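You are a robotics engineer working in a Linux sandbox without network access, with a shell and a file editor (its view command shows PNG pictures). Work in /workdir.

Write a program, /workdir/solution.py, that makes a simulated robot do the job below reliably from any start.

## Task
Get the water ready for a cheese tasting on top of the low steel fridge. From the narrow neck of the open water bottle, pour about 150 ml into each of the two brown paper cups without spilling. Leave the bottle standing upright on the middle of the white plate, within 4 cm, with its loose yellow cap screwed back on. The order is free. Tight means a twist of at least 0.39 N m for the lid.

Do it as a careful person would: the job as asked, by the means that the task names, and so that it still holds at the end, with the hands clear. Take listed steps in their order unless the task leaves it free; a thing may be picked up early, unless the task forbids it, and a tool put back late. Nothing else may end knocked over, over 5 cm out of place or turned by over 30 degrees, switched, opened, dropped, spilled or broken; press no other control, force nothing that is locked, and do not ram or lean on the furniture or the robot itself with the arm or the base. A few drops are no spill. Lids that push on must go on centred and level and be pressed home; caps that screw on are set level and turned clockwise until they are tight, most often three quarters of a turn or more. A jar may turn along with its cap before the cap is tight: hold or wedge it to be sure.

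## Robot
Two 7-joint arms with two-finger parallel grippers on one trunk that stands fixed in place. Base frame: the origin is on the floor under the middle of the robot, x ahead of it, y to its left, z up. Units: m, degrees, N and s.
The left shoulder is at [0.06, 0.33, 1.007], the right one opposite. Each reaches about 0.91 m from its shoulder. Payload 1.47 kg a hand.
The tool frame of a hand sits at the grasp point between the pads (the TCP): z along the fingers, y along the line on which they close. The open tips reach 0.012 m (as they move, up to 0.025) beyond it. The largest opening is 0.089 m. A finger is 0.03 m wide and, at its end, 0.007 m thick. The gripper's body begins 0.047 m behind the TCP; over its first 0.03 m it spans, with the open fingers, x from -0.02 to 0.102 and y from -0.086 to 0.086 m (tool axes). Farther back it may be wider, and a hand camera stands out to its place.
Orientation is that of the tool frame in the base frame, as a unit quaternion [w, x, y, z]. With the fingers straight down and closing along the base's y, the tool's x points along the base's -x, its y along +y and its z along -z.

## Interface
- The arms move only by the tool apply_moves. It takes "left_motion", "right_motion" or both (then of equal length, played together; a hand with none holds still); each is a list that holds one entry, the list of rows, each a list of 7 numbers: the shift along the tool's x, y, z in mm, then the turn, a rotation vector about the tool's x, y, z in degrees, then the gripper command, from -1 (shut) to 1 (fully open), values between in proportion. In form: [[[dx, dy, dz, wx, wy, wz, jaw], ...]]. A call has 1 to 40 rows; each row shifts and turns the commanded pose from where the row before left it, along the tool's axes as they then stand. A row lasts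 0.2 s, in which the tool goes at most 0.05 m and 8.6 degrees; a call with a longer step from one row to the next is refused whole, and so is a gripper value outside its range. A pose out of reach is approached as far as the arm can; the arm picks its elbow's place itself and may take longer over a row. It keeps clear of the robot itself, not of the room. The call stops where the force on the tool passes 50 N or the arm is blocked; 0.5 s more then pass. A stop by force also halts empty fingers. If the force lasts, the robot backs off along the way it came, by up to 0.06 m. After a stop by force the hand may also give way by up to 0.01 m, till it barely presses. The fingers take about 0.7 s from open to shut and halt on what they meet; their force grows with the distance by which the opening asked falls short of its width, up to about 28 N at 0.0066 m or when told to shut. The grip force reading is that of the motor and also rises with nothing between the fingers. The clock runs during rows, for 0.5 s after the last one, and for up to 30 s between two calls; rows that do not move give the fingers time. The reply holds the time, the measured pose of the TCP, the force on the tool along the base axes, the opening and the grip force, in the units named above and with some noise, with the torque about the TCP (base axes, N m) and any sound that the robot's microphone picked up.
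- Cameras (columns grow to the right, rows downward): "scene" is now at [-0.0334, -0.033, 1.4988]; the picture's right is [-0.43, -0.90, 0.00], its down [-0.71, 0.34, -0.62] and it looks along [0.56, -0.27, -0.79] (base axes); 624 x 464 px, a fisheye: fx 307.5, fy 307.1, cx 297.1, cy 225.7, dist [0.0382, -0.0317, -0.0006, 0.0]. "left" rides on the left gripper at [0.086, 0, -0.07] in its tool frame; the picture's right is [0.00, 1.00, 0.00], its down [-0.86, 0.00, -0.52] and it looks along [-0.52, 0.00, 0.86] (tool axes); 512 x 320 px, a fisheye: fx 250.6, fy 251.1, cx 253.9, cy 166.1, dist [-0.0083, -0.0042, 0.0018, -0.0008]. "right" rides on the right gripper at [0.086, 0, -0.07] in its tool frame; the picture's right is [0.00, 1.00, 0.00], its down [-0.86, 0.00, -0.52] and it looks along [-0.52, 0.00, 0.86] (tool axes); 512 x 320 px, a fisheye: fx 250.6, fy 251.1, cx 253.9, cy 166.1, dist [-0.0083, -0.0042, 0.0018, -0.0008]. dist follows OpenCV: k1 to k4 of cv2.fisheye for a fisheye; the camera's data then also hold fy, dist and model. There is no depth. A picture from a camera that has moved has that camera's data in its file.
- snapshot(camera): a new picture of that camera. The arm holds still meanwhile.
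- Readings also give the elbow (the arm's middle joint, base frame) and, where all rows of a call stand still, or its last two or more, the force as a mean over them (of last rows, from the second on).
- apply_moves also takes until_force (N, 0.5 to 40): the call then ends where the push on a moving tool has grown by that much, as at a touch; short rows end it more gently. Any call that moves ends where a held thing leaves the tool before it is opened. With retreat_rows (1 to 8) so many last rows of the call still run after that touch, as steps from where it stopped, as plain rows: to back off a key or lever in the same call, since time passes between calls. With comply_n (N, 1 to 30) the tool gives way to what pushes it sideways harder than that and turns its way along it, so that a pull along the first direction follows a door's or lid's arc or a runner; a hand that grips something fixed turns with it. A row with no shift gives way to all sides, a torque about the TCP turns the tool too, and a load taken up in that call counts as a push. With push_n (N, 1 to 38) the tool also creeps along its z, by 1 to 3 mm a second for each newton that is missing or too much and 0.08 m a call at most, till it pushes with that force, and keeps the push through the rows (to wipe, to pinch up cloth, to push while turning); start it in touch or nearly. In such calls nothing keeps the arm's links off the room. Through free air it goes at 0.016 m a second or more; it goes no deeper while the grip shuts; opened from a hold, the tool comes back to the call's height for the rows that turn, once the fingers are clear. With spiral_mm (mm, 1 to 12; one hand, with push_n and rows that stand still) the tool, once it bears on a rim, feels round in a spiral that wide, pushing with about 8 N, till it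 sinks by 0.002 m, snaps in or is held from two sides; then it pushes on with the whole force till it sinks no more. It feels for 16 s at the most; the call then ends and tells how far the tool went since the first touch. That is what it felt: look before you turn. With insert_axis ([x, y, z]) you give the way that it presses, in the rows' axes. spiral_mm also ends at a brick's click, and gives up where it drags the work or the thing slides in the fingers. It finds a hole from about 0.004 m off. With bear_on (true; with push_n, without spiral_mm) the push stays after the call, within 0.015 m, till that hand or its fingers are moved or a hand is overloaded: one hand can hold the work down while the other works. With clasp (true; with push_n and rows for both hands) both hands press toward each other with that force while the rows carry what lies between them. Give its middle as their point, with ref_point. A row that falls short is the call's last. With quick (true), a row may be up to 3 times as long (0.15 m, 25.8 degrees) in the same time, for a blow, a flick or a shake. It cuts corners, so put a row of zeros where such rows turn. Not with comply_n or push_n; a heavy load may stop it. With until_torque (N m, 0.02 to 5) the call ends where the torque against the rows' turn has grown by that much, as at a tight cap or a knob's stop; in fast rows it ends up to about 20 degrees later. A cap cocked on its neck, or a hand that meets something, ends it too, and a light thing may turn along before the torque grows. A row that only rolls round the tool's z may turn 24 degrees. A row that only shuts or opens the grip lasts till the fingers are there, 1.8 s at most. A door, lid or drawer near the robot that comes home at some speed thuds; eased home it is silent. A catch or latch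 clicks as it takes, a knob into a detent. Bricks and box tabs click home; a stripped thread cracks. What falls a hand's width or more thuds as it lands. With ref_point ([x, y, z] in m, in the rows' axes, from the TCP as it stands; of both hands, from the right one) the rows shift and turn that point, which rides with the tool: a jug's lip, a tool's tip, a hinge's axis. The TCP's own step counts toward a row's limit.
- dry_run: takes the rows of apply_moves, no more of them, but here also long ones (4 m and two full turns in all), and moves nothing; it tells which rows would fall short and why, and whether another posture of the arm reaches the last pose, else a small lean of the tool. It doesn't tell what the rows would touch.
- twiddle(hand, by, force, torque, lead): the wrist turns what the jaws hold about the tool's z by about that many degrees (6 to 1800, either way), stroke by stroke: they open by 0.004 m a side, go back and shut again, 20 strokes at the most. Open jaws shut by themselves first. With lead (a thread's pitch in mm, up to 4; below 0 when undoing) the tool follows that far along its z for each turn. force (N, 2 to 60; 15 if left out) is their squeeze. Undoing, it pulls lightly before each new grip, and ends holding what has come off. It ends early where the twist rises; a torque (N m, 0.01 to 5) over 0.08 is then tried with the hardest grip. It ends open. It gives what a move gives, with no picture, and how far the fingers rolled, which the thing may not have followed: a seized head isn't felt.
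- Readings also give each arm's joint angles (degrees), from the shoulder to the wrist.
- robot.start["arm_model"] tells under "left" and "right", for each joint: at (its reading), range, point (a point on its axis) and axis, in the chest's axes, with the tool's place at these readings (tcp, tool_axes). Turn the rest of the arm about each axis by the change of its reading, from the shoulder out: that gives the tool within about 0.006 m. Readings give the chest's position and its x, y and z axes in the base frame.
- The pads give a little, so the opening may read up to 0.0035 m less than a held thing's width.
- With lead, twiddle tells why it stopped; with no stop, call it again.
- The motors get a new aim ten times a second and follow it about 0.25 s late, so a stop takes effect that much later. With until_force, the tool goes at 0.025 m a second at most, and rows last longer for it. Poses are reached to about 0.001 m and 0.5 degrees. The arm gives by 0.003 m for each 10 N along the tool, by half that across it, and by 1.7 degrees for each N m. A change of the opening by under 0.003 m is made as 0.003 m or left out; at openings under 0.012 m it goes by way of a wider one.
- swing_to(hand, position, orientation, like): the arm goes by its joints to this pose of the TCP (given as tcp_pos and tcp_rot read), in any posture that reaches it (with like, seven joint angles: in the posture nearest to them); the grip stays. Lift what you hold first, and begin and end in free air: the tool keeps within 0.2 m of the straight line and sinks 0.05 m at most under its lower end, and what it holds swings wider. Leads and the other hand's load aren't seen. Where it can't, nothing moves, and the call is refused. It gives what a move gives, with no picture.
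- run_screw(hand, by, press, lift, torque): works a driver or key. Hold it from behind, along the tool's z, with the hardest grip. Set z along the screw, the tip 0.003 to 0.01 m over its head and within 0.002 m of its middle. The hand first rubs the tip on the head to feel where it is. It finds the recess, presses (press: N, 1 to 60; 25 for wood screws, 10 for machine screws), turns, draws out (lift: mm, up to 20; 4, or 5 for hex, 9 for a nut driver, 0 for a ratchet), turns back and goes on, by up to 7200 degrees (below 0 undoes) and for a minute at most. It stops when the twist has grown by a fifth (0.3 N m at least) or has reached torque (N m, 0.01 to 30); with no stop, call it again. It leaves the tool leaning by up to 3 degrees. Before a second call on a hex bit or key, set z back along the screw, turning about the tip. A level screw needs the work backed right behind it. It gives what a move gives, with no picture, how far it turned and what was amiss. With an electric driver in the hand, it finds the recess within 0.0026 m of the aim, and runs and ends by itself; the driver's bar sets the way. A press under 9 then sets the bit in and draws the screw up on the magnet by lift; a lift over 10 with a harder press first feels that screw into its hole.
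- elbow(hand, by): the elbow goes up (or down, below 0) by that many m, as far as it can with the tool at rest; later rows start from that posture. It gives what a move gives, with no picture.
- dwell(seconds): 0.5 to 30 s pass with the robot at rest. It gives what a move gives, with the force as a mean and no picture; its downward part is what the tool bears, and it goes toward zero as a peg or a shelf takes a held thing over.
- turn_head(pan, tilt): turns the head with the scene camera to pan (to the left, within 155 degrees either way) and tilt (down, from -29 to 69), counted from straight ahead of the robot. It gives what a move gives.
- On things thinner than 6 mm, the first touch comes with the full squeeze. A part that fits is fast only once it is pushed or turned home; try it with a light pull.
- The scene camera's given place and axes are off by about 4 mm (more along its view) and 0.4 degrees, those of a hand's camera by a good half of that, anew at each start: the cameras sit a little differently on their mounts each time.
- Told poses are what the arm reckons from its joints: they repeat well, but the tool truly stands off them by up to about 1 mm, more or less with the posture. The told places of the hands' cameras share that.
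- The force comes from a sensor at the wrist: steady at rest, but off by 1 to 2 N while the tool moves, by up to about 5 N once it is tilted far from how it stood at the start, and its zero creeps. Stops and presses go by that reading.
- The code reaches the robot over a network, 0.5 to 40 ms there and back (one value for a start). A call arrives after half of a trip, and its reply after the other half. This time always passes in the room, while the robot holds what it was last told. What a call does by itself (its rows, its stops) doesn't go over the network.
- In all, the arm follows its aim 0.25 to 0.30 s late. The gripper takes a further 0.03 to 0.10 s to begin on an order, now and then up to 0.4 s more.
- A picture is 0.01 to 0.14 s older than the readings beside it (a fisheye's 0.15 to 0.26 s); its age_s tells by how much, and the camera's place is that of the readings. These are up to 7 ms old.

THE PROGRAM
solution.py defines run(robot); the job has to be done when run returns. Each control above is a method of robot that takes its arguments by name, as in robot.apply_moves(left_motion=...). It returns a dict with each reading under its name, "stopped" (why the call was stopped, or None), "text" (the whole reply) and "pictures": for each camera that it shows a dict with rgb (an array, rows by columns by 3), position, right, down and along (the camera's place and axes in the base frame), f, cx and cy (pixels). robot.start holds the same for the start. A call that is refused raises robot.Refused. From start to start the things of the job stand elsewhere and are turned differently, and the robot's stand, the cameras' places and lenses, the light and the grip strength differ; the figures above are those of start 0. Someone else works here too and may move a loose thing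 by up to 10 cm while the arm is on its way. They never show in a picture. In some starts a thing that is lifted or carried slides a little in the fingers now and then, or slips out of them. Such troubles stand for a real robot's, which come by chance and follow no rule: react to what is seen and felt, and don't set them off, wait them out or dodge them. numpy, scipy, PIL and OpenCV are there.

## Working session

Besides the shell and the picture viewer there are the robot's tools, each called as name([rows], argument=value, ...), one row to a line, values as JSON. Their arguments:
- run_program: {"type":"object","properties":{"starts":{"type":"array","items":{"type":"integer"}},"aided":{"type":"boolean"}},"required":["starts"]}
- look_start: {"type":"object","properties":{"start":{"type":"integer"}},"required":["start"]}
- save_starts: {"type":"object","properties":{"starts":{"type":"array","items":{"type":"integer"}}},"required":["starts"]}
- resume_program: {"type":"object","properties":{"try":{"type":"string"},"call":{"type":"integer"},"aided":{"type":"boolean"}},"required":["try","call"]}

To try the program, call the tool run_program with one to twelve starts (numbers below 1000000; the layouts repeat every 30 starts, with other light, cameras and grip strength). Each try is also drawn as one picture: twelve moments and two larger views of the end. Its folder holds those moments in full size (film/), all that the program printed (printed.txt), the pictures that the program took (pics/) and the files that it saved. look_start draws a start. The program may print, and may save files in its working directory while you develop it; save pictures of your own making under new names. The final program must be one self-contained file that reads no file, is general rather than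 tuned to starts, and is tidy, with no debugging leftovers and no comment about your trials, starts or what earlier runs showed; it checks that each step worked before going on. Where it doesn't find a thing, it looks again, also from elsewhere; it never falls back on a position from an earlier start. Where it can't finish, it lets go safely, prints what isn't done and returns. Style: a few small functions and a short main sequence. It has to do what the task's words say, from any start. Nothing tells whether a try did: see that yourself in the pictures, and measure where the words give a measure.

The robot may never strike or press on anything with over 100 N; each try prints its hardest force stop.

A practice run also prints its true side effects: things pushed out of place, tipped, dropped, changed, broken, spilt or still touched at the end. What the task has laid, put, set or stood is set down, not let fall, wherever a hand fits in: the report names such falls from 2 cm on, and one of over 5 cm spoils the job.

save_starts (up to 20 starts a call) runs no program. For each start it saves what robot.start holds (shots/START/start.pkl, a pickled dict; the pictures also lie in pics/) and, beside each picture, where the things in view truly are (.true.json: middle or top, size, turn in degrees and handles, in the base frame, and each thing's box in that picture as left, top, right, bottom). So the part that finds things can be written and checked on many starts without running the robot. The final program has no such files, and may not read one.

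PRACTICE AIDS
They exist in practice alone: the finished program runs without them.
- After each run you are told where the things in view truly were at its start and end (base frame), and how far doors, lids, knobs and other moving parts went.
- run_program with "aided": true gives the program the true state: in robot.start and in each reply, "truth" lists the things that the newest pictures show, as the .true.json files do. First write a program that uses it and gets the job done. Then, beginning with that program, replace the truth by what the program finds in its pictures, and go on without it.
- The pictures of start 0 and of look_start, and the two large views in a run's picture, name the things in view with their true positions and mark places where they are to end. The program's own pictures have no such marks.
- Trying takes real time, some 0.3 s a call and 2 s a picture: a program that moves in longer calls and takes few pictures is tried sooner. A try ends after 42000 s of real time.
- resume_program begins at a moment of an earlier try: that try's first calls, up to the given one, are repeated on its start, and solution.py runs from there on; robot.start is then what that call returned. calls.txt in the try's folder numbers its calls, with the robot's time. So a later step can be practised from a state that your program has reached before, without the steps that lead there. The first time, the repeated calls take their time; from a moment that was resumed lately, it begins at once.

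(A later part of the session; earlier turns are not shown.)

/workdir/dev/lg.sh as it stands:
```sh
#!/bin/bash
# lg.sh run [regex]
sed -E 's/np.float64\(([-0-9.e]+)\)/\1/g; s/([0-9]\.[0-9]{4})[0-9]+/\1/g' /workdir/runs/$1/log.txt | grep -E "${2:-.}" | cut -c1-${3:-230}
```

```bash
cd /workdir; cp dev/final_020.py solution.py; for s in 132 133 134 138 141 143 145 146 148 149; do echo "=== $s"; dev/lg.sh 021_start$s 'WEIGHED|s\] take_bottle [0-9]|fill_cup served' 50; done
```

```text
=== 132
[36 48s] take_bottle 409 left [0.4344, -0.0076, 1.
[48 66s] WEIGHED ml left 387
[65 87s] take_bottle 409 right [0.4892, 0.2428, 1.
[82 139s] fill_cup served 149 right [0.5389, -0.28
[98 187s] fill_cup served 154 right [0.5044, -0.21
[110 211s] WEIGHED ml left 105
=== 133
[36 46s] take_bottle 387 right [0.6946, 0.027, 1.1
[53 92s] fill_cup served 161 right [0.6313, -0.194
[71 141s] fill_cup served 149 right [0.6192, -0.21
[83 163s] WEIGHED ml left 109
=== 134
[36 47s] take_bottle 381 right [0.5628, 0.1199, 1.
[52 96s] fill_cup served 154 right [0.421, -0.2867
[75 133s] WEIGHED ml left 211
[92 155s] take_bottle 234 right [0.5136, 0.2966, 1
[115 195s] WEIGHED ml left 225
[132 218s] take_bottle 234 right [0.5147, 0.2975, 
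[157 261s] WEIGHED ml left 215
[173 281s] take_bottle 234 right [0.4798, -0.0215,
[191 332s] fill_cup served 143 right [0.6973, -0.1
[204 359s] WEIGHED ml left 99
=== 138
[36 47s] take_bottle 391 left [0.6193, -0.0699, 1.
[48 70s] WEIGHED ml left 376
[65 91s] take_bottle 391 right [0.5265, 0.3731, 1.
[90 163s] WEIGHED ml left 236
[124 200s] take_bottle 223 right [0.5268, -0.0162,
[141 248s] fill_cup served 169 right [0.4454, -0.1
[153 272s] WEIGHED ml left 39
=== 141
[67 84s] take_bottle 407 right [0.7725, 0.097, 1.1
[83 129s] fill_cup served 143 right [0.6155, -0.02
[99 178s] fill_cup served 149 right [0.4629, -0.31
[111 201s] WEIGHED ml left 117
=== 143
[36 47s] take_bottle 397 right [0.5028, 0.0759, 1.
[53 95s] fill_cup served 149 right [0.6147, 0.1417
[70 146s] fill_cup served 156 right [0.3708, -0.22
[82 171s] WEIGHED ml left 101
=== 145
[36 48s] take_bottle 416 right [0.4848, 0.1036, 1.
[53 101s] fill_cup served 136 right [0.7132, -0.13
[64 123s] fill_cup served 152 right [0.7042, -0.14
[80 171s] fill_cup served 149 right [0.4211, -0.06
[92 199s] WEIGHED ml left 81
=== 146
[36 47s] take_bottle 388 right [0.4271, 0.0314, 1.
[59 110s] fill_cup served 158 right [0.676, -0.301
[78 165s] fill_cup served 149 right [0.3262, -0.34
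[90 186s] WEIGHED ml left 53
=== 148
[36 46s] take_bottle 372 right [0.4969, -0.1841, 1
[52 90s] fill_cup served 149 right [0.507, -0.1286
[68 136s] fill_cup served 149 right [0.4114, -0.37
[80 161s] WEIGHED ml left 92
=== 149
[36 48s] take_bottle 383 right [0.8029, 0.0763, 1.
[54 100s] fill_cup served 145 right [0.7252, -0.01
[70 149s] fill_cup served 147 right [0.4374, -0.25
[82 174s] WEIGHED ml left 80
```

```bash
cd /workdir && dev/lg.sh 021_start147 . 250 | head -90
```

```text
[6 15s] park left [  4. -51.  -9. 107.  10.  81. -22.]
[8 16s] park right [  6. -51. -10. 107.   9.  82. -21.]
[21 27s] find_things {'first cup': ([0.85, -0.182], 1.87), 'second cup': ([0.708, -0.106], 1.88), 'plate': ([0.548, 0.348], 1.77), 'cap': ([0.715, 0.07], 2.73), 'bottle': ([0.505, -0.085], 2.74)}
[21 27s] survey True front 0.4220 clutter 578
[21 27s] room_to_grip [127.]
[22 27s] choose right  10 az 20 gap 100 spare 30 from [  6. -51. -10. 107.   9.  81. -21.]
[25 35s] locate bottle [ 0.502 -0.085] 0.98 guess [ 0.505 -0.085] []
[27 36s] locate bottle [ 0.505 -0.085] 0.95 guess [ 0.505 -0.085] []
[30 41s] close_on right [0.5007, -0.0845, 0.9818] F [-0.1, -0.2, 2.7] w 0.0561 16.5 q [ 105.  -77.  -84.  151.   26.   -8. -103.]
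[31 41s] grip_bottle right ring [ 86.2   1.7 -12.9] q 0.61 grasp 111 pitch 10
[33 43s] sits_well right False take_bottle q 0.74 grasp 128 pitch 11.2 w 0.0556 15.4
[34 46s] apply_moves ["stopped in row 8 (right hand): the force on the tool changed by as much as was asked; the commanded pose now lies on the row's line, as far along as the tool got"]
[34 46s] feel True right [0.5001, -0.0842, 0.9988] F [-0.6, -0.5, -3.2] w 0.0556 16.2 q [ 104.  -75.  -82.  151.   26.   -7. -100.]
[34 46s] take_bottle RAISED Trouble('the bottle slid as it was lifted')
[36 47s] park left [  4. -50.  -9. 107.  10.  82. -22.]
[37 48s] let_go right [0.5004, -0.084, 0.999] F [-0.5, -0.5, 0.0] w 0.0884 0.0 q [ 104.  -75.  -82.  151.   26.   -7. -100.] [] []
[40 52s] park right [ 14. -52. -11. 107.   3.  81. -16.]
[53 63s] find_things {'first cup': ([0.848, -0.182], 1.9), 'second cup': ([0.708, -0.106], 1.93), 'plate': ([0.54, 0.34], 1.77), 'cap': ([0.715, 0.07], 2.78), 'bottle': ([0.505, -0.085], 2.63)}
[53 63s] survey True front 0.4220 clutter 578
[53 63s] room_to_grip [127.]
[54 63s] choose right  10 az 20 gap 80 spare 31 from [ 13. -52. -11. 107.   4.  81. -17.]
[57 71s] locate bottle [ 0.502 -0.085] 0.98 guess [ 0.505 -0.085] []
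[59 72s] locate bottle [ 0.5005 -0.0835] 0.95 guess [ 0.505 -0.085] []
[62 77s] close_on right [0.5008, -0.0838, 0.9818] F [-0.5, -1.0, 0.1] w 0.0556 17.7 q [104. -77. -88. 150.  11.  -3. -92.]
[63 77s] grip_bottle right ring [ 85.8   1.8 -13.5] q 0.64 grasp 111 pitch 10
[65 79s] sits_well right True take_bottle q 0.65 grasp 111 pitch 10.4 w 0.0556 17.4
[68 82s] sits_well right True keep_hold q 0.64 grasp 111 pitch 10.0 w 0.0556 17.7
[68 82s] take_bottle 373 right [0.5007, -0.0831, 1.1312] F [-0.8, -0.3, -3.7] w 0.0556 17.7 q [ 97. -62. -65. 143.  21.   8. -77.]
[68 82s] choose RAISED Trouble('there is no free way for the right arm')
[68 82s] fill_cup RAISED Trouble('there is no free way for the right arm')
[70 87s] park left [  4. -51.  -9. 107.  10.  82. -22.]
[72 91s] park right [ 32. -41. -25. 126.  19.  14. -36.]
[79 97s] find_things {'first cup': ([0.826, -0.16], 1.7), 'second cup': ([0.706, -0.104], 1.78), 'plate': ([0.54, 0.34], 1.65), 'cap': ([0.715, 0.07], 2.41)}
[79 97s] survey True front 0.4220 clutter 578
[79 97s] room_to_grip [ 58. 134. 131. 124. 118. 116. 116. 116. 114.  93. 113. 115. 108. 108. 116. 116. 108.  78.  90.  83.  96. 109.  97.  76.  64.]
[80 97s] choose right VIA (array([0.54, 0.34]), 0.0065, 54.3912) az 54 gap 49 spare 17 from [ 32. -41. -25. 126.  19.  15. -36.]
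[82 109s] sits_well right True stand_bottle q 0.65 grasp 112 pitch 10.7 w 0.0556 17.0
[85 109s] locate plate [0.5475 0.3415] 0.57 guess [0.54 0.34] []
[89 119s] apply_moves ["stopped in row 20 (right hand): the force on the tool changed by as much as was asked; the commanded pose now lies on the row's line, as far along as the tool got"]
[89 119s] feel True right [0.5367, 0.3402, 0.9893] F [-0.6, -0.2, -1.6] w 0.0556 17.2 q [ 68.  56. -27.  80. -10. -34.  30.]
[90 120s] let_go right [0.5367, 0.3398, 0.9894] F [-0.8, -0.6, 0.0] w 0.0888 0.0 q [ 68.  56. -26.  80. -11. -34.  29.] [] []
[91 121s] WEIGHED ml left 376
[93 127s] swing_to []
[93 127s] swing right [0.3308, -0.3398, 1.3609] F [-0.8, -0.6, 0.1] w 0.0888 0.0 q [  6. -51. -10. 107.   8.  81. -20.]
[93 127s] park right [  6. -51. -10. 107.   8.  81. -20.]
[93 127s] stand_bottle []
[93 127s] room_to_grip [58.]
[94 127s] choose right  17 az 20 gap 58 spare 25 from [  6. -51. -10. 107.   8.  81. -20.]
[97 135s] locate bottle [0.5355 0.3385] 0.97 guess [0.54 0.34] []
[99 136s] locate bottle [0.5355 0.3385] 0.96 guess [0.54 0.34] []
[102 141s] close_on right [0.5363, 0.3364, 0.9854] F [-0.8, -1.0, 2.3] w 0.0556 16.1 q [  74.   52.  -40.   74.  122.   47. -107.]
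[103 141s] grip_bottle right ring [ 86.5   1.7 -23. ] q 0.64 grasp 109 pitch 17
[105 143s] sits_well right True take_bottle q 0.65 grasp 109 pitch 16.9 w 0.0552 15.6
[107 145s] sits_well right True keep_hold q 0.64 grasp 109 pitch 17.0 w 0.0552 15.8
[107 145s] take_bottle 373 right [0.5354, 0.3368, 1.129] F [-0.2, -0.4, -3.7] w 0.0552 15.8 q [ 76.  46. -48.  66. 108.  48. -87.]
[107 145s] choose RAISED Trouble('there is no free way for the right arm')
[107 145s] fill_cup RAISED Trouble('there is no free way for the right arm')
[109 149s] park left [  3. -50.  -9. 107.  11.  82. -23.]
[111 156s] park right [ 23. -37. -21. 120.  22.  26. -36.]
[118 162s] find_things {'first cup': ([0.824, -0.162], 1.69), 'second cup': ([0.708, -0.104], 1.81), 'plate': ([0.54, 0.34], 1.67), 'cap': ([0.715, 0.07], 2.53)}
[118 162s] survey True front 0.4220 clutter 578
[118 162s] room_to_grip [ 58. 134. 131. 124. 118. 116. 116. 116. 114.  93. 115. 115. 108. 109. 116. 116. 108.  78.  90.  84.  97. 109.  97.  76.  64.]
[119 162s] choose right VIA (array([0.54, 0.34]), 0.0065, 84.3912) az 84 gap 68 spare 29 from [ 23. -37. -21. 120.  22.  26. -36.]
[121 174s] sits_well right True stand_bottle q 0.65 grasp 120 pitch 24.0 w 0.0548 15.2
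[124 174s] locate plate [0.546 0.346] 0.61 guess [0.54 0.34] []
[128 183s] apply_moves ["stopped in row 20 (right hand): the force on the tool changed by as much as was asked; the commanded pose now lies on the row's line, as far along as the tool got"]
[128 183s] feel True right [0.5379, 0.3422, 0.9967] F [0.1, 0.1, -2.2] w 0.0548 14.5 q [ 74.  55. -46.  67. 111.  51. -94.]
[129 184s] let_go right [0.5379, 0.3423, 0.9967] F [-0.2, -0.4, 0.1] w 0.0888 0.0 q [ 74.  55. -46.  67. 111.  51. -94.] [] []
[130 186s] WEIGHED ml left 363
[132 190s] swing_to []
[132 190s] swing right [0.33, -0.3403, 1.3598] F [-0.6, -0.8, -0.2] w 0.0888 0.0 q [  6. -51. -10. 107.   8.  82. -21.]
[132 190s] park right [  6. -51. -10. 107.   8.  82. -21.]
[132 190s] stand_bottle []
[132 190s] room_to_grip [58.]
[133 190s] choose right  17 az 20 gap 58 spare 26 from [  6. -51. -10. 107.   8.  82. -21.]
[136 197s] locate bottle [0.5385 0.34  ] 0.96 guess [0.54 0.34] []
[138 199s] locate bottle [0.5385 0.34  ] 0.94 guess [0.54 0.34] []
[141 204s] close_on right [0.5374, 0.3378, 0.9861] F [-0.7, -1.0, 2.8] w 0.0552 15.1 q [  74.   53.  -41.   73.  123.   48. -106.]
[142 204s] grip_bottle right ring [ 86.1   2.1 -22.6] q 0.67 grasp 109 pitch 17
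[144 205s] sits_well right True take_bottle q 0.67 grasp 109 pitch 17.1 w 0.0552 14.6
[146 207s] sits_well right True keep_hold q 0.66 grasp 109 pitch 17.0 w 0.0552 14.6
[146 207s] take_bottle 373 right [0.5374, 0.3379, 1.1299] F [-0.4, -0.5, -3.9] w 0.0552 14.6 q [ 75.  46. -46.  64. 107.  47. -86.]
[146 207s] choose RAISED Trouble('there is no free way for the right arm')
[146 207s] fill_cup RAISED Trouble('there is no free way for the right arm')
[148 212s] park left [  3. -51.  -9. 107.  11.  82. -23.]
[150 219s] park right [ 23. -37. -21. 120.  21.  26. -35.]
[157 224s] find_things {'first cup': ([0.828, -0.16], 1.71), 'second cup': ([0.708, -0.104], 1.82), 'plate': ([0.54, 0.34], 1.65), 'cap': ([0.715, 0.07], 2.54)}
[157 224s] survey True front 0.4220 clutter 578
[157 224s] room_to_grip [ 58. 134. 131. 124. 118. 116. 116. 116. 114.  93. 115. 115. 108. 109. 116. 116. 108.  78.  90.  84.  97. 109.  97.  76.  64.]
[158 224s] choose right VIA (array([0.54, 0.34]), 0.0065, 84.3912) az 84 gap 62 spare 29 from [ 23. -37. -21. 120.  21.  26. -35.]
```

```bash
cd /workdir && for s in 132 133 134 137 138 141 143 145 146 147 148 149; do echo -n "$s "; dev/lg.sh 021_start$s 'end real'; done; ls -la --time-style=full-iso runs/021_start137 runs/021_start147 runs/021_start149| grep -E "log.txt|film.png"; dev/lg.sh 021_start137 . 260 | grep -v -E "park|survey True|swing" | sed -n 25,125p
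```

```text
132 [164 310s] end real 8576
133 [136 255s] end real 8782
134 [257 455s] end real 8560
137 [857 1661s] end real 11176
138 [207 371s] end real 8951
141 [166 310s] end real 8193
143 [135 270s] end real 8919
145 [145 299s] end real 8862
146 [143 280s] end real 8694
147 [573 893s] end real 7336
148 [133 257s] end real 8159
149 [136 273s] end real 8428
-rw-r--r--  1 agent agent   1281403 1970-01-01 00:00:00.000000000 +0000 film.png
-rw-r--r--  1 agent agent     76094 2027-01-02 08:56:47.245249795 +0000 log.txt
-rw-r--r--  1 agent agent   1302305 1970-01-01 00:00:00.000000000 +0000 film.png
-rw-r--r--  1 agent agent     33496 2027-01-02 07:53:08.905349638 +0000 log.txt
-rw-r--r--  1 agent agent  1274793 1970-01-01 00:00:00.000000000 +0000 film.png
-rw-r--r--  1 agent agent     6691 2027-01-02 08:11:21.995681629 +0000 log.txt
[63 92s] sits_well right False take_bottle q 0.5 grasp 131 pitch 27.0 w 0.0544 17.7
[64 94s] apply_moves ["stopped in row 6 (right hand): the force on the tool changed by as much as was asked; the commanded pose now lies on the row's line, as far along as the tool got"]
[64 94s] feel True right [0.5889, 0.3717, 1.01] F [1.2, 0.3, -1.4] w 0.0544 17.8 q [-107.  -67.  141.   55.   22.   -5.   16.]
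[64 94s] take_bottle RAISED Trouble('the bottle slid as it was lifted')
[67 96s] let_go right [0.5889, 0.3718, 1.01] F [0.5, 0.4, 0.0] w 0.0888 0.1 q [-107.  -67.  141.   55.   22.   -5.   16.] [] []
[83 114s] find_things {'first cup': ([0.754, -0.074], 1.92), 'second cup': ([0.44, -0.074], 1.28), 'plate': ([0.596, 0.372], 1.64), 'cap': ([0.66, 0.07], 2.88), 'bottle': ([0.605, 0.385], 2.58)}
[83 114s] room_to_grip [-1000.]
[84 114s] choose left  10 az -20 gap 48 spare 30 from [ -9. -49.  -6. 106.  20.  84. -30.]
[87 121s] locate bottle [0.6065 0.382 ] 0.94 guess [0.605 0.385] []
[89 123s] locate bottle [0.608  0.3805] 0.94 guess [0.605 0.385] []
[92 128s] close_on left [0.6069, 0.3805, 0.9877] F [-1.2, 0.2, -0.5] w 0.0552 17.0 q [  82.  -24. -100.  133.   97.   43. -144.]
[93 128s] grip_bottle left ring [ 86.8  -1.2 -11.3] q 0.61 grasp 111 pitch 10
[95 129s] sits_well left True take_bottle q 0.6 grasp 111 pitch 10.0 w 0.0552 16.4
[97 131s] sits_well left True keep_hold q 0.61 grasp 111 pitch 10.1 w 0.0552 17.2
[97 131s] take_bottle 394 left [0.6071, 0.3802, 1.1315] F [-0.4, 0.6, -4.5] w 0.0552 17.2 q [  50.  -23.  -62.  128.   84.   38. -118.]
[97 131s] room_to_grip [ 58. -14. -14. -15. -14. -12.  -1.  22.  50.  78.  90.  89.  93.  98. -15. -15. -15. -10.   0.  25.  52.  80.  98.  80.  80.  82. -14. -12.  -6.  11.  34.  60.  78.  78.  79.  80.  50.  52.]
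[98 131s] choose left  (array([0.596, 0.372]), 0.0065, -35.5187) az -36 gap 77 spare 31 from [  50.  -23.  -62.  128.   84.   38. -118.]
[100 141s] sits_well left True stand_bottle q 0.61 grasp 111 pitch 9.8 w 0.0552 17.1
[103 141s] locate plate [0.59   0.3675] 0.73 guess [0.596 0.372] []
[107 150s] apply_moves ["stopped in row 20 (left hand): the force on the tool changed by as much as was asked; the commanded pose now lies on the row's line, as far along as the tool got"]
[107 150s] feel True left [0.5922, 0.3736, 0.9877] F [-0.9, 0.4, -4.1] w 0.0552 16.4 q [  76.  -19.  -95.  136.  101.   47. -145.]
[108 151s] let_go left [0.5923, 0.3736, 0.9877] F [-0.6, 0.7, -0.4] w 0.0888 0.1 q [  76.  -19.  -95.  136.  101.   47. -145.] [] []
[109 153s] WEIGHED ml left 398
[112 158s] stand_bottle []
[113 158s] choose right  17 az 20 gap 39 spare 23 from [  2. -51.  -9. 107.  11.  82. -23.]
[116 164s] locate bottle [0.584  0.3765] 0.98 guess [0.596 0.372] []
[118 166s] locate bottle [0.587  0.3765] 0.98 guess [0.596 0.372] []
[121 171s] close_on right [0.5869, 0.3751, 0.985] F [-0.2, -0.4, 0.0] w 0.0552 16.5 q [-104.  -72.  132.   54.   18.   -3.   30.]
[122 171s] grip_bottle right ring [ 86.4  -0.3 -22.6] q 0.66 grasp 109 pitch 17
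[124 173s] sits_well right True take_bottle q 0.67 grasp 109 pitch 17.1 w 0.0552 17.2
[126 175s] sits_well right True keep_hold q 0.67 grasp 108 pitch 16.9 w 0.0552 16.9
[126 175s] take_bottle 394 right [0.5875, 0.3756, 1.1301] F [0.3, 0.6, -3.6] w 0.0552 16.9 q [-109.  -63.  135.   42.   16.   13.   24.]
[127 175s] choose right  (-9.7495, 70) az 20 gap 37 spare 22 from [-109.  -63.  135.   42.   16.   13.   24.]
[129 184s] sits_well right True keep_hold q 0.68 grasp 108 pitch 16.7 w 0.0552 16.7
[131 186s] locate first cup [ 0.751 -0.077] 0.78 guess [ 0.754 -0.074] []
[131 186s] sits_well right True keep_hold q 0.69 grasp 108 pitch 16.7 w 0.0552 16.9
[134 204s] pour 105 left 289
[136 206s] locate first cup [ 0.7507 -0.078 ] 0.88 guess [ 0.7507 -0.078 ] []
[136 206s] water_in_cup 94 expected 105
[136 206s] sits_well right True keep_hold q 0.68 grasp 109 pitch 16.7 w 0.0552 17.2
[139 219s] pour 56 left 234
[141 221s] locate first cup [ 0.7507 -0.0783] 0.85 guess [ 0.7507 -0.0783] []
[141 221s] water_in_cup 150 expected 150
[141 221s] sits_well right True keep_hold q 0.7 grasp 108 pitch 16.7 w 0.0552 16.6
[143 224s] sits_well right True keep_hold q 0.67 grasp 109 pitch 16.7 w 0.0552 16.2
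[143 224s] fill_cup served 150 right [0.6716, -0.1648, 1.1282] F [0.4, 0.9, -2.6] w 0.0552 16.2 q [-81. -29.  94. 126.  16. -17.  16.]
[144 224s] choose right  (58.9745, 85) az 20 gap 41 spare 20 from [-81. -29.  94. 126.  16. -17.  16.]
[146 232s] sits_well right True keep_hold q 0.68 grasp 109 pitch 18.3 w 0.0548 15.0
[148 234s] locate second cup [ 0.437 -0.077] 0.96 guess [ 0.44  -0.074] []
[148 234s] sits_well right True keep_hold q 0.67 grasp 109 pitch 18.1 w 0.0548 15.0
[151 252s] pour 105 left 129
[153 255s] locate second cup [ 0.4363 -0.0755] 0.92 guess [ 0.4363 -0.077 ] []
[153 255s] water_in_cup 111 expected 105
[153 255s] sits_well right True keep_hold q 0.66 grasp 109 pitch 18.0 w 0.0548 14.7
[155 266s] pour 39 left 90
[157 269s] locate second cup [ 0.4367 -0.0763] 0.94 guess [ 0.4367 -0.0748] []
[157 269s] water_in_cup 147 expected 150
[157 269s] sits_well right True keep_hold q 0.66 grasp 111 pitch 20.8 w 0.0548 14.7
[159 271s] sits_well right True keep_hold q 0.73 grasp 110 pitch 21.1 w 0.0548 14.9
[159 271s] fill_cup served 147 right [0.4886, -0.1802, 1.1316] F [0.4, 0.3, -1.0] w 0.0548 14.9 q [ -27.    4.   14.  117. -105.  -71.   64.]
[159 271s] room_to_grip [ 44.  -3.  -5. -19. -19.  -9.  -1.  22.  54.  78.  81.  80.  93.  96. -10. -19. -19.  -9.  -3.  23.  52.  78.  95.  95.  94.  93.  -9.  -9.  -9.   9.  33.  61.  61.  61.  61.  61.  27.  39.]
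[160 271s] choose right  (array([0.596, 0.372]), 0.0065, 42.6422) az 43 gap 33 spare 9 from [ -27.    4.   14.  117. -105.  -71.   64.]
[162 286s] sits_well right True stand_bottle q 0.67 grasp 114 pitch 22.3 w 0.0548 14.2
[165 286s] locate plate [0.5885 0.372 ] 0.7 guess [0.596 0.372] []
[169 295s] apply_moves ["stopped in row 18 (right hand): the force on the tool changed by as much as was asked; the commanded pose now lies on the row's line, as far along as the tool got"]
[169 295s] feel True right [0.596, 0.371, 0.9949] F [0.8, 0.4, 0.7] w 0.0548 15.0 q [ 51.  63.  -2.  46. -60.   8.  64.]
[170 296s] let_go right [0.596, 0.371, 0.9948] F [0.5, 0.1, 0.1] w 0.0888 0.0 q [ 51.  63.  -2.  46. -60.   8.  64.] [] []
[171 298s] WEIGHED ml left 115
[174 304s] stand_bottle []
[175 304s] choose left  (array([0.66, 0.07]), 52) az -23 gap 82 spare 33 from [-10. -49.  -6. 106.  20.  84. -30.]
[178 309s] locate cap [0.6645 0.0715] 0.69 guess [0.66 0.07] []
[180 311s] locate cap [0.6645 0.0715] 0.84 guess [0.66 0.07] []
[181 314s] feel False left [0.659, 0.0736, 0.9005] F [-0.4, -0.2, -0.2] w 0.05 0.0 q [  1.  24.  19. 115. -39.   6.  31.]
[182 316s] close_on left [0.6591, 0.0739, 0.9009] F [-0.6, 0.1, 2.3] w 0.0316 22.0 q [  1.  24.  19. 115. -39.   5.  31.]
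[183 319s] apply_moves ['heard: thud', 'stopped in row 9 (left hand): the held thing left the tool; the commanded pose is now the measured one']
[183 319s] GO FAILED take_cap [0.372 3.276] [0.53 0.34 1.36] left [0.6161, 0.073, 1.1162] F [-0.4, 0.0, 0.2] w 0.0252 0.1 q [-17.  -0.  42. 109.  -2.  33.   3.]
[183 319s] take_cap RAISED Trouble('the left arm did not get to its place')
[184 320s] let_go left [0.6161, 0.073, 1.1162] F [-0.6, -0.1, -0.2] w 0.05 0.0 q [-17.  -0.  42. 109.  -2.  33.   3.] [] []
[202 336s] find_things {'first cup': ([0.754, -0.074], 1.94), 'second cup': ([0.442, -0.076], 1.29), 'plate': ([0.596, 0.372], 1.77), 'cap': ([0.72, 0.14], 2.74), 'bottle': ([0.6, 0.37], 2.53)}
[203 336s] choose left  (array([0.72, 0.14]), 52) az 34 gap 21 spare 37 from [ -9. -49.  -6. 106.  20.  84. -30.]
[206 343s] locate cap [0.72 0.14] 0.6 guess [0.72 0.14] []
[207 344s] apply_moves ['stops so far: 1, the hardest at 61 N', 'stopped in row 4 (left hand): the force on the tool passed its limit at 61 N (the readings are from after the stop); the commanded pose is now the measured one']
[207 344s] GO FAILED approach [0.064 3.9  ] [0.7156 0.1371 0.9355] left [0.7198, 0.1596, 0.9948] F [-1.1, 6.2, 0.5] w 0.0612 4.2 q [-108.  -48.  111.   90.   14.   43.   51.]
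[207 344s] take_cap RAISED Trouble('the left arm did not get to its place')
[208 347s] apply_moves ['stops so far: 1, the hardest at 61 N']
[210 350s] apply_moves ['stops so far: 1, the hardest at 61 N']
[212 351s] apply_moves ['stops so far: 1, the hardest at 61 N']
[213 352s] apply_moves ['stops so far: 1, the hardest at 61 N']
[215 354s] apply_moves ['stops so far: 1, the hardest at 61 N']
[217 356s] apply_moves ['stops so far: 1, the hardest at 61 N']
[219 358s] apply_moves ['stops so far: 1, the hardest at 61 N']
[221 360s] apply_moves ['stops so far: 1, the hardest at 61 N']
[223 362s] apply_moves ['stops so far: 1, the hardest at 61 N']
[225 362s] find_things {'first cup': ([0.754, -0.074], 1.93), 'second cup': ([0.442, -0.076], 1.26), 'plate': ([0.588, 0.372], 1.77), 'cap': ([0.72, 0.14], 2.73), 'bottle': ([0.6, 0.37], 2.54)}
[226 362s] choose left  (array([0.72, 0.14]), 42) az 34 gap 27 spare 55 from [ -7. -49.  -6. 106.  18.  84. -29.]
[227 368s] apply_moves ['stops so far: 1, the hardest at 61 N']
[228 369s] apply_moves ['stops so far: 1, the hardest at 61 N']
[229 369s] locate cap [0.72 0.14] 0.6 guess [0.72 0.14] []
[230 370s] apply_moves ['stops so far: 1, the hardest at 61 N']
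[231 370s] locate cap [0.72 0.14] 0.8 guess [0.72 0.14] []
[232 373s] apply_moves ['stops so far: 1, the hardest at 61 N', "stopped in row 8 (left hand): the force on the tool changed by as much as was asked; the commanded pose now lies on the row's line, as far along as the tool got"]
```

```bash
cd /workdir && echo 134; dev/lg.sh 021_start134 'find_things|choose|RAISED|FAILED|locate (first|second)|grip_bottle|water_in' 220; echo 143; dev/lg.sh 021_start143 . 300 | tail -22; echo 147;  dev/lg.sh 021_start147 'FAILED' 300
```

```text
134
[21 27s] find_things {'first cup': ([0.536, -0.258], 1.74), 'second cup': ([0.648, -0.272], 1.55), 'plate': ([0.508, 0.3], 1.77), 'cap': ([0.71, 0.07], 2.8), 'bottle': ([0.565, 0.12], 2.52)}
[22 27s] choose right  10 az 20 gap 64 spare 30 from [ -7. -49.  -7. 106.  18.  84. -28.]
[31 42s] grip_bottle right ring [ 87.    0.9 -13.5] q 0.61 grasp 110 pitch 10
[37 47s] choose right  (73.6013, -85) az 20 gap 70 spare 33 from [  64.   12.  -35.  106.  107.   48. -116.]
[41 58s] locate first cup [ 0.533  -0.2565] 0.8 guess [ 0.536 -0.258] []
[46 79s] locate first cup [ 0.533  -0.2557] 0.81 guess [ 0.533  -0.2557] []
[46 79s] water_in_cup 107 expected 105
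[50 93s] locate first cup [ 0.5342 -0.2569] 0.85 guess [ 0.5327 -0.2554] []
[50 93s] water_in_cup 154 expected 150
[52 96s] choose RAISED Trouble('there is no free way for the right arm')
[52 96s] fill_cup RAISED Trouble('there is no free way for the right arm')
[63 110s] find_things {'first cup': ([0.536, -0.262], 1.86), 'second cup': ([0.622, -0.25], 1.53), 'plate': ([0.516, 0.3], 1.67), 'cap': ([0.71, 0.07], 2.75)}
[64 110s] choose right VIA (array([0.516, 0.3  ]), 0.0065, 84.1026) az 84 gap 105 spare 32 from [  9. -36. -10. 123.  51.  23. -59.]
[79 139s] choose right  17 az 20 gap 58 spare 33 from [  4. -51.  -9. 107.  10.  81. -22.]
[88 152s] grip_bottle right ring [ 88.2   0.5 -22.2] q 0.64 grasp 107 pitch 17
[92 155s] choose RAISED Trouble('there is no free way for the right arm')
[92 155s] fill_cup RAISED Trouble('there is no free way for the right arm')
[103 172s] find_things {'first cup': ([0.536, -0.264], 1.86), 'second cup': ([0.622, -0.252], 1.52), 'plate': ([0.516, 0.3], 1.63), 'cap': ([0.71, 0.07], 2.77)}
[104 172s] choose right VIA (array([0.516, 0.3  ]), 0.0065, 84.1026) az 84 gap 75 spare 30 from [ 20. -36. -19. 120.  25.  27. -38.]
[119 202s] choose right  10 az 20 gap 48 spare 20 from [ 27. -54. -14. 106.  -7.  81.  -8.]
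[128 214s] grip_bottle right ring [ 87.3   0.1 -13. ] q 0.62 grasp 110 pitch 10
[133 218s] choose right  (-12.0983, -85) az 20 gap 14 spare 15 from [ 56.  31.  -4.  95.  -5. -26.   6.]
[137 228s] locate second cup [ 0.646  -0.2775] 0.83 guess [ 0.622 -0.252] []
[137 228s] fill_cup RAISED Trouble('the second cup is not where it was')
[148 240s] find_things {'first cup': ([0.536, -0.264], 1.88), 'second cup': ([0.65, -0.278], 1.53), 'plate': ([0.516, 0.3], 1.69), 'cap': ([0.71, 0.07], 2.77)}
[149 240s] choose right VIA (array([ 0.482, -0.02 ]), 0, 46.3008) az 46 gap 94 spare 26 from [ 101.  -56.  -34.   96.  102.  -59. -149.]
[160 266s] choose right  17 az 20 gap 74 spare 30 from [ -6. -50.  -7. 106.  17.  84. -28.]
[169 278s] grip_bottle right ring [ 88.1   0.7 -21.2] q 0.62 grasp 108 pitch 17
[174 281s] choose right VIA (-59.9632, -70) az 20 gap 8 spare 25 from [  63.  -24.  -29.  136.   92.   21. -112.]
[180 296s] locate second cup [ 0.644  -0.2765] 0.82 guess [ 0.65  -0.278] []
[185 316s] locate second cup [ 0.6437 -0.2758] 0.83 guess [ 0.6437 -0.2773] []
[185 316s] water_in_cup 114 expected 105
[189 330s] locate second cup [ 0.644  -0.2763] 0.87 guess [ 0.644  -0.2763] []
[189 330s] water_in_cup 143 expected 150
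[192 332s] choose right VIA (array([0.516, 0.3  ]), 0.0065, 84.1026) az 84 gap 5 spare 34 from [-114.  -76.   82.   56.   13.   81.   72.]
[208 365s] choose left  (array([0.71, 0.07]), 52) az -22 gap 58 spare 45 from [ 16. -52. -12. 107.   2.  81. -15.]
[217 382s] choose right  0 az 20 gap 27 spare 28 from [ 13. -52. -11. 107.   4.  81. -16.]
[225 393s] grip_bottle right ring [75.1 -0.2  9.7] q 0.5 grasp 123 pitch 0
[226 393s] choose left  None az -4 gap 18 spare 44 from [  7. -13. -12.  79.  14.  79. -25.]
[257 455s] find_things {'first cup': ([0.536, -0.258], 1.71), 'second cup': ([0.648, -0.272], 1.57), 'plate': ([0.508, 0.3], 1.5), 'bottle': ([0.51, 0.295], 2.06)}
143
[114 248s] twiddle ['stops so far: 1, the hardest at 50 N', 'fingers rolled: 251.0', 'strokes: 4', 'stopped: the twist at the wrist rose to the torque asked for']
[115 250s] apply_moves ['stops so far: 1, the hardest at 50 N']
[116 250s] cap_height 5.4 []
[116 250s] screw_cap [] []
[117 251s] apply_moves ['stops so far: 1, the hardest at 50 N']
[119 253s] apply_moves ['stops so far: 1, the hardest at 50 N']
[119 253s] park left [-17. -48.  -4. 106.  24.  86. -34.]
[120 254s] apply_moves ['stops so far: 1, the hardest at 50 N']
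[120 254s] let_go right [0.5445, 0.387, 1.0008] F [0.3, 0.1, -0.1] w 0.0884 0.1 q [  69.   61.  -34.   60.  144.   48. -121.] [] []
[121 256s] apply_moves ['stops so far: 1, the hardest at 50 N']
[122 259s] swing_to ['stops so far: 1, the hardest at 50 N']
[122 259s] swing right [0.3293, -0.3399, 1.3604] F [0.0, 0.1, 0.4] w 0.0884 0.1 q [-10. -49.  -6. 106.  20.  84. -30.]
[122 259s] park right [-10. -49.  -6. 106.  20.  84. -30.]
[123 261s] apply_moves ['stops so far: 1, the hardest at 50 N']
[125 262s] apply_moves ['stops so far: 1, the hardest at 50 N']
[127 265s] apply_moves ['stops so far: 1, the hardest at 50 N']
[129 266s] apply_moves ['stops so far: 1, the hardest at 50 N']
[131 268s] apply_moves ['stops so far: 1, the hardest at 50 N']
[133 270s] apply_moves ['stops so far: 1, the hardest at 50 N']
[135 270s] find_things {'first cup': ([0.728, 0.168], 2.08), 'second cup': ([0.474, -0.174], 1.37), 'plate': ([0.54, 0.396], 1.67), 'bottle': ([0.545, 0.395], 2.35)}
[135 270s] survey True front 0.4260 clutter 525
[135 270s] end real 8919
147
[262 393s] GO FAILED carry [0.027 0.366] [0.5378 0.3402 1.1276] right [0.5374, 0.3396, 1.101] F [-0.1, -0.2, 0.2] w 0.0496 0.1 q [ 72.  48. -44.  65. 108.  50. -91.]
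```

```bash
cd /workdir && dev/lg.sh 021_start137 . 260 | grep -v -E "park|survey True|swing|apply_moves \['stops so far: 1, the hardest at 61 N'\]|dwell" | sed -e "s/'stops so far: 1, the hardest at 61 N', //" | awk -F'[][ ]' '$2>=232 && $2<=430' | cut -c1-220; dev/lg.sh 021_start137 'choose RAISED|find_things' | tail -8
```

```text
[232 373s] apply_moves ["stopped in row 8 (left hand): the force on the tool changed by as much as was asked; the commanded pose now lies on the row's line, as far along as the tool got"]
[232 373s] feel True left [0.7118, 0.1337, 0.9222] F [-0.7, 0.0, -0.6] w 0.05 0.5 q [-102.  -57.  112.   98.   15.   29.   57.]
[234 375s] close_on RAISED Trouble('the left hand missed the cap')
[234 375s] take_cap RAISED Trouble('the left hand missed the cap')
[252 393s] find_things {'first cup': ([0.754, -0.074], 1.92), 'second cup': ([0.442, -0.076], 1.26), 'plate': ([0.596, 0.372], 1.78), 'cap': ([0.72, 0.14], 2.75), 'bottle': ([0.6, 0.37], 2.5)}
[253 393s] choose left  (array([0.72, 0.14]), 42) az 34 gap 28 spare 55 from [ -7. -50.  -7. 107.  18.  84. -28.]
[256 401s] locate cap [0.72 0.14] 0.6 guess [0.72 0.14] []
[258 402s] locate cap [0.72 0.14] 0.69 guess [0.72 0.14] []
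[259 406s] feel False left [0.7116, 0.1329, 0.899] F [-0.1, 0.1, -0.5] w 0.05 0.1 q [-104.  -59.  114.   98.   16.   28.   58.]
[260 408s] close_on left [0.7092, 0.1357, 0.8997] F [-8.8, 3.0, 1.2] w 0.0312 21.7 q [-103.  -59.  113.   98.   16.   29.   59.]
[261 413s] apply_moves ['heard: thud', 'stops so far: 1, the hardest at 61 N']
[261 413s] take_cap []
[262 413s] choose right  0 az 20 gap 44 spare 22 from [ 30. -55. -14. 107.  -9.  82.  -6.]
[265 420s] locate bottle [0.597 0.37 ] 0.99 guess [0.6  0.37] []
[267 421s] locate bottle [0.5925 0.3685] 0.94 guess [0.6  0.37] []
[269 425s] close_on right [0.5869, 0.3654, 1.0008] F [0.0, 0.9, 0.4] w 0.0556 16.9 q [  41.   63.   34.   56. -144.   47.  119.]
[270 425s] grip_bottle right ring [72.5 -0.4 13.8] q 0.5 grasp 126 pitch 0
[270 425s] steady_bottle
[271 425s] choose left  None az 4 gap 18 spare 45 from [-23. -20.   8.  92.  31.  68. -37.]
[273 427s] locate neck [0.5998 0.3715] 0.33 guess [0.5923 0.3685] []
[273 427s] locate cap [0.5419 0.3662] 0.66 guess [0.5404 0.3647] []
[275 431s] apply_moves ["stopped in row 6 (left hand): the force on the tool changed by as much as was asked; the commanded pose now lies on the row's line, as far along as the tool got"]
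[275 431s] feel True left [0.5879, 0.3687, 1.1199] F [-0.6, 0.3, 0.0] w 0.0308 21.4 q [-35. -22.  30. 133.  28.  20. -21.]
[276 431s] cap_height inf []
[277 448s] apply_moves ['the left tool went since the first touch: [0.0038, 0.0051, 0.0004]', 'stops so far: 1, the hardest at 61 N']
[278 448s] cap_height inf []
[281 451s] locate neck [0.6013 0.3715] 0.42 guess [0.5923 0.3685] []
[281 451s] locate cap [0.5434 0.3647] 0.62 guess [0.5404 0.3647] []
[283 454s] apply_moves ["stopped in row 5 (left hand): the force on the tool changed by as much as was asked; the commanded pose now lies on the row's line, as far along as the tool got"]
[283 454s] feel True left [0.5886, 0.3702, 1.1202] F [-0.4, -0.1, -0.2] w 0.0308 21.4 q [-33. -22.  27. 133.  25.  20. -18.]
[284 454s] cap_height inf []
[285 472s] apply_moves ['the left tool went since the first touch: [-0.0017, 0.0054, -0.0002]', 'stops so far: 1, the hardest at 61 N']
[286 472s] cap_height inf []
[287 473s] GO FAILED seat_cap [0.008 0.608] [0.5891 0.3695 1.137 ] left [0.5891, 0.3733, 1.1299] F [-0.7, 0.3, -0.6] w 0.0308 21.3 q [-32. -22.  26. 131.  23.  22. -17.]
[287 473s] seat_cap RAISED Trouble('the left arm did not get to its place')
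[290 477s] let_go right [0.5869, 0.3654, 1.0006] F [0.4, 0.6, 0.7] w 0.0888 0.0 q [  41.   63.   34.   56. -144.   47.  119.] [] []
[299 489s] find_things {'first cup': ([0.752, -0.074], 1.99), 'second cup': ([0.44, -0.074], 1.47), 'plate': ([0.588, 0.372], 1.86), 'bottle': ([0.595, 0.37], 1.92)}
[300 489s] choose left  (array([0.434, 0.04 ]), 42) az -58 gap 52 spare 32 from [-20. -21.   6.  93.  29.  68. -35.]
[303 501s] apply_moves ["stopped in row 19 (left hand): the force on the tool changed by as much as was asked; the commanded pose now lies on the row's line, as far along as the tool got"]
[303 501s] feel True left [0.4288, 0.0487, 0.9029] F [-0.6, -0.1, -0.2] w 0.0308 17.0 q [  11.   -9.   27.  147.  108.   19. -120.]
[304 502s] let_go left [0.4287, 0.0487, 0.9028] F [-0.6, -0.3, -0.4] w 0.0504 0.0 q [  11.   -9.   27.  147.  108.   19. -120.] [] []
[308 507s] choose left  (array([0.434, 0.04 ]), 52) az -58 gap 41 spare 34 from [-17. -48.  -4. 106.  24.  87. -34.]
[311 512s] locate cap [0.437 0.04 ] 0.61 guess [0.434 0.04 ] []
[313 513s] locate cap [0.437  0.0385] 0.78 guess [0.434 0.04 ] []
[314 517s] feel False left [0.4335, 0.0427, 0.9011] F [-0.6, -0.5, 0.0] w 0.0504 0.1 q [  7.  -8.  33. 146.  77.  15. -89.]
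[315 519s] close_on left [0.4336, 0.0427, 0.9011] F [-0.4, -0.2, -0.2] w 0.0308 19.1 q [  7.  -8.  33. 146.  77.  15. -89.]
[316 524s] take_cap []
[317 524s] choose right  0 az 20 gap 44 spare 22 from [ -8. -49.  -6. 106.  18.  84. -29.]
[320 532s] locate bottle [0.592 0.37 ] 0.99 guess [0.595 0.37 ] []
[322 533s] locate bottle [0.592  0.3655] 0.91 guess [0.595 0.37 ] []
[324 537s] close_on right [0.589, 0.3599, 1.0015] F [0.1, 0.1, 1.3] w 0.0556 16.1 q [  43.   58.   13.   54.  130.   27. -145.]
[325 537s] grip_bottle right ring [72.1 -2.1 17. ] q 0.48 grasp 126 pitch 0
[325 537s] steady_bottle
[326 537s] choose left  None az 4 gap 19 spare 55 from [-21. -13.   9.  79.  21.  81. -30.]
[328 540s] locate neck [0.5955 0.3743] 0.42 guess [0.591  0.3653] []
[328 540s] locate cap [0.5376 0.3634] 0.61 guess [0.5391 0.3619] []
[330 543s] apply_moves ["stopped in row 5 (left hand): the force on the tool changed by as much as was asked; the commanded pose now lies on the row's line, as far along as the tool got"]
[330 543s] feel True left [0.5919, 0.3732, 1.1215] F [-0.4, 0.1, 0.1] w 0.0312 18.5 q [-30. -17.  23. 124.  14.  34. -11.]
[331 543s] cap_height inf []
[332 560s] apply_moves ['the left tool went since the first touch: [-0.0005, -0.0061, -0.0006]', 'stops so far: 1, the hardest at 61 N']
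[333 560s] cap_height inf []
[336 563s] locate neck [0.597  0.3728] 0.48 guess [0.591  0.3653] []
[336 563s] locate cap [0.5391 0.3634] 0.57 guess [0.5391 0.3619] []
[338 567s] apply_moves ["stopped in row 6 (left hand): the force on the tool changed by as much as was asked; the commanded pose now lies on the row's line, as far along as the tool got"]
[338 567s] feel True left [0.5924, 0.3714, 1.1208] F [-0.9, 0.3, 0.2] w 0.0312 19.2 q [-27. -17.  21. 124.  12.  34.  -9.]
[339 567s] cap_height inf []
[340 584s] apply_moves ['the left tool went since the first touch: [0.0051, -0.0025, -0.0002]', 'stops so far: 1, the hardest at 61 N']
[341 584s] cap_height inf []
[344 586s] locate neck [0.597  0.3728] 0.48 guess [0.591  0.3653] []
[344 586s] locate cap [0.5391 0.3634] 0.55 guess [0.5391 0.3619] []
[346 590s] apply_moves ["stopped in row 6 (left hand): the force on the tool changed by as much as was asked; the commanded pose now lies on the row's line, as far along as the tool got"]
[346 590s] feel True left [0.5924, 0.3711, 1.1206] F [-0.2, 0.7, 0.2] w 0.0312 19.5 q [-25. -16.  18. 124.  11.  33.  -8.]
[347 590s] cap_height inf []
[348 608s] apply_moves ['the left tool went since the first touch: [-0.0023, -0.0056, -0.0002]', 'stops so far: 1, the hardest at 61 N']
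[349 608s] cap_height inf []
[350 609s] seat_cap RAISED Trouble('the cap does not go on the neck')
[353 613s] let_go right [0.5893, 0.3597, 1.0013] F [0.7, 0.4, -0.1] w 0.0888 0.2 q [  43.   58.   13.   54.  130.   27. -145.] [] []
[363 626s] find_things {'first cup': ([0.754, -0.074], 2.0), 'second cup': ([0.44, -0.074], 1.47), 'plate': ([0.588, 0.372], 1.9), 'bottle': ([0.595, 0.375], 2.18)}
[364 626s] choose left  (array([0.434, 0.04 ]), 52) az -58 gap 41 spare 32 from [-15. -13.   4.  79.  19.  80. -28.]
[367 638s] apply_moves ["stopped in row 20 (left hand): the force on the tool changed by as much as was asked; the commanded pose now lies on the row's line, as far along as the tool got"]
[367 638s] feel True left [0.4314, 0.0439, 0.9015] F [-0.5, -0.1, 0.0] w 0.0312 19.1 q [ 15.  -8.  25. 146.  76.  14. -88.]
[368 639s] let_go left [0.4314, 0.0439, 0.9014] F [-0.7, -0.3, 0.1] w 0.0504 0.2 q [ 15.  -8.  25. 146.  76.  14. -88.] [] []
[372 644s] choose left  (array([0.434, 0.04 ]), 52) az -58 gap 41 spare 33 from [-13. -49.  -5. 106.  22.  86. -32.]
[375 649s] locate cap [0.4355 0.0415] 0.63 guess [0.434 0.04 ] []
[377 651s] locate cap [0.4355 0.0415] 0.78 guess [0.434 0.04 ] []
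[378 654s] feel False left [0.433, 0.0457, 0.8999] F [-0.4, -0.3, 0.0] w 0.0504 0.1 q [ 13.  -8.  27. 146.  77.  14. -89.]
[379 656s] close_on left [0.433, 0.0458, 0.9] F [-0.6, -0.2, 0.0] w 0.0312 21.8 q [ 13.  -8.  27. 146.  77.  14. -89.]
[380 662s] take_cap []
[381 662s] choose right  0 az 20 gap 43 spare 19 from [ -4. -50.  -7. 106.  16.  83. -27.]
[384 670s] locate bottle [0.5905 0.3705] 0.98 guess [0.595 0.375] []
[386 671s] locate bottle [0.5905 0.3675] 0.95 guess [0.595 0.375] []
[388 675s] close_on right [0.5883, 0.362, 1.0011] F [0.6, 0.3, 0.4] w 0.0552 16.0 q [  46.   58.    7.   54.  132.   28. -142.]
[389 675s] grip_bottle right ring [72.5 -2.1 15.9] q 0.49 grasp 126 pitch 0
[389 675s] steady_bottle
[390 675s] choose left  None az 4 gap 19 spare 55 from [-16. -13.   4.  80.  20.  80. -29.]
[392 677s] locate neck [0.5949 0.3752] 0.42 guess [0.5904 0.3677] []
[392 677s] locate cap [0.54   0.3655] 0.57 guess [0.5385 0.364 ] []
[394 681s] apply_moves ["stopped in row 6 (left hand): the force on the tool changed by as much as was asked; the commanded pose now lies on the row's line, as far along as the tool got"]
[394 681s] feel True left [0.5898, 0.3739, 1.1207] F [-0.7, 0.2, 0.4] w 0.0312 21.0 q [-25. -17.  18. 124.  11.  34.  -9.]
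[395 681s] cap_height inf []
[396 698s] apply_moves ['the left tool went since the first touch: [0.0053, -0.0012, 0.0002]', 'stops so far: 1, the hardest at 61 N']
[397 698s] cap_height inf []
[400 701s] locate neck [0.5964 0.3752] 0.42 guess [0.5904 0.3677] []
[400 701s] locate cap [0.5385 0.3655] 0.58 guess [0.5385 0.364 ] []
[402 704s] apply_moves ["stopped in row 6 (left hand): the force on the tool changed by as much as was asked; the commanded pose now lies on the row's line, as far along as the tool got"]
[402 704s] feel True left [0.5916, 0.3731, 1.1203] F [-0.9, 0.5, 0.7] w 0.0312 20.8 q [-23. -16.  16. 124.  10.  34.  -8.]
[403 704s] cap_height inf []
[404 722s] apply_moves ['the left tool went since the first touch: [0.0053, -0.0022, 0.0001]', 'stops so far: 1, the hardest at 61 N']
[405 722s] cap_height inf []
[408 724s] locate neck [0.5964 0.3752] 0.51 guess [0.5904 0.3677] []
[408 724s] locate cap [0.5385 0.3655] 0.58 guess [0.5385 0.364 ] []
[410 728s] apply_moves ["stopped in row 6 (left hand): the force on the tool changed by as much as was asked; the commanded pose now lies on the row's line, as far along as the tool got"]
[410 728s] feel True left [0.5904, 0.3723, 1.1203] F [-0.8, -0.1, 0.3] w 0.0312 21.9 q [-21. -16.  15. 124.   9.  34.  -6.]
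[411 728s] cap_height inf []
[412 745s] apply_moves ['the left tool went since the first touch: [0.0045, -0.0023, 0.0001]', 'stops so far: 1, the hardest at 61 N']
[413 745s] cap_height inf []
[414 746s] seat_cap RAISED Trouble('the cap does not go on the neck')
[417 751s] let_go right [0.5885, 0.3615, 1.0007] F [0.5, 0.7, 0.4] w 0.0888 0.0 q [  46.   58.    7.   54.  132.   28. -142.] [] []
[427 764s] find_things {'first cup': ([0.754, -0.074], 2.0), 'second cup': ([0.44, -0.074], 1.48), 'plate': ([0.588, 0.372], 1.87), 'bottle': ([0.595, 0.375], 2.03)}
[428 764s] choose left  (array([0.434, 0.04 ]), 52) az -58 gap 41 spare 31 from [-11. -13.   1.  79.  19.  80. -28.]
[555 1040s] find_things {'first cup': ([0.754, -0.074], 1.93), 'second cup': ([0.44, -0.074], 1.44), 'plate': ([0.588, 0.38], 1.84), 'bottle': ([0.595, 0.38], 1.99)}
[619 1175s] find_things {'first cup': ([0.754, -0.074], 2.0), 'second cup': ([0.44, -0.074], 1.45), 'plate': ([0.588, 0.38], 1.88), 'bottle': ([0.595, 0.38], 2.11)}
[683 1311s] find_things {'first cup': ([0.754, -0.074], 2.0), 'second cup': ([0.44, -0.074], 1.46), 'plate': ([0.588, 0.372], 1.87), 'bottle': ([0.595, 0.38], 2.03)}
[739 1424s] find_things {'first cup': ([0.754, -0.074], 2.01), 'second cup': ([0.44, -0.074], 1.5), 'plate': ([0.588, 0.372], 1.87), 'bottle': ([0.595, 0.38], 2.14)}
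[803 1563s] find_things {'first cup': ([0.752, -0.074], 1.98), 'second cup': ([0.44, -0.074], 1.46), 'plate': ([0.588, 0.38], 1.86), 'bottle': ([0.595, 0.385], 1.98)}
[820 1598s] choose RAISED Trouble('there is no free way for the right arm')
[830 1606s] find_things {'first cup': ([0.752, -0.074], 2.0), 'second cup': ([0.44, -0.074], 1.49), 'plate': ([0.588, 0.38], 1.88), 'bottle': ([0.595, 0.385], 1.9)}
[847 1642s] choose RAISED Trouble('there is no free way for the right arm')
```

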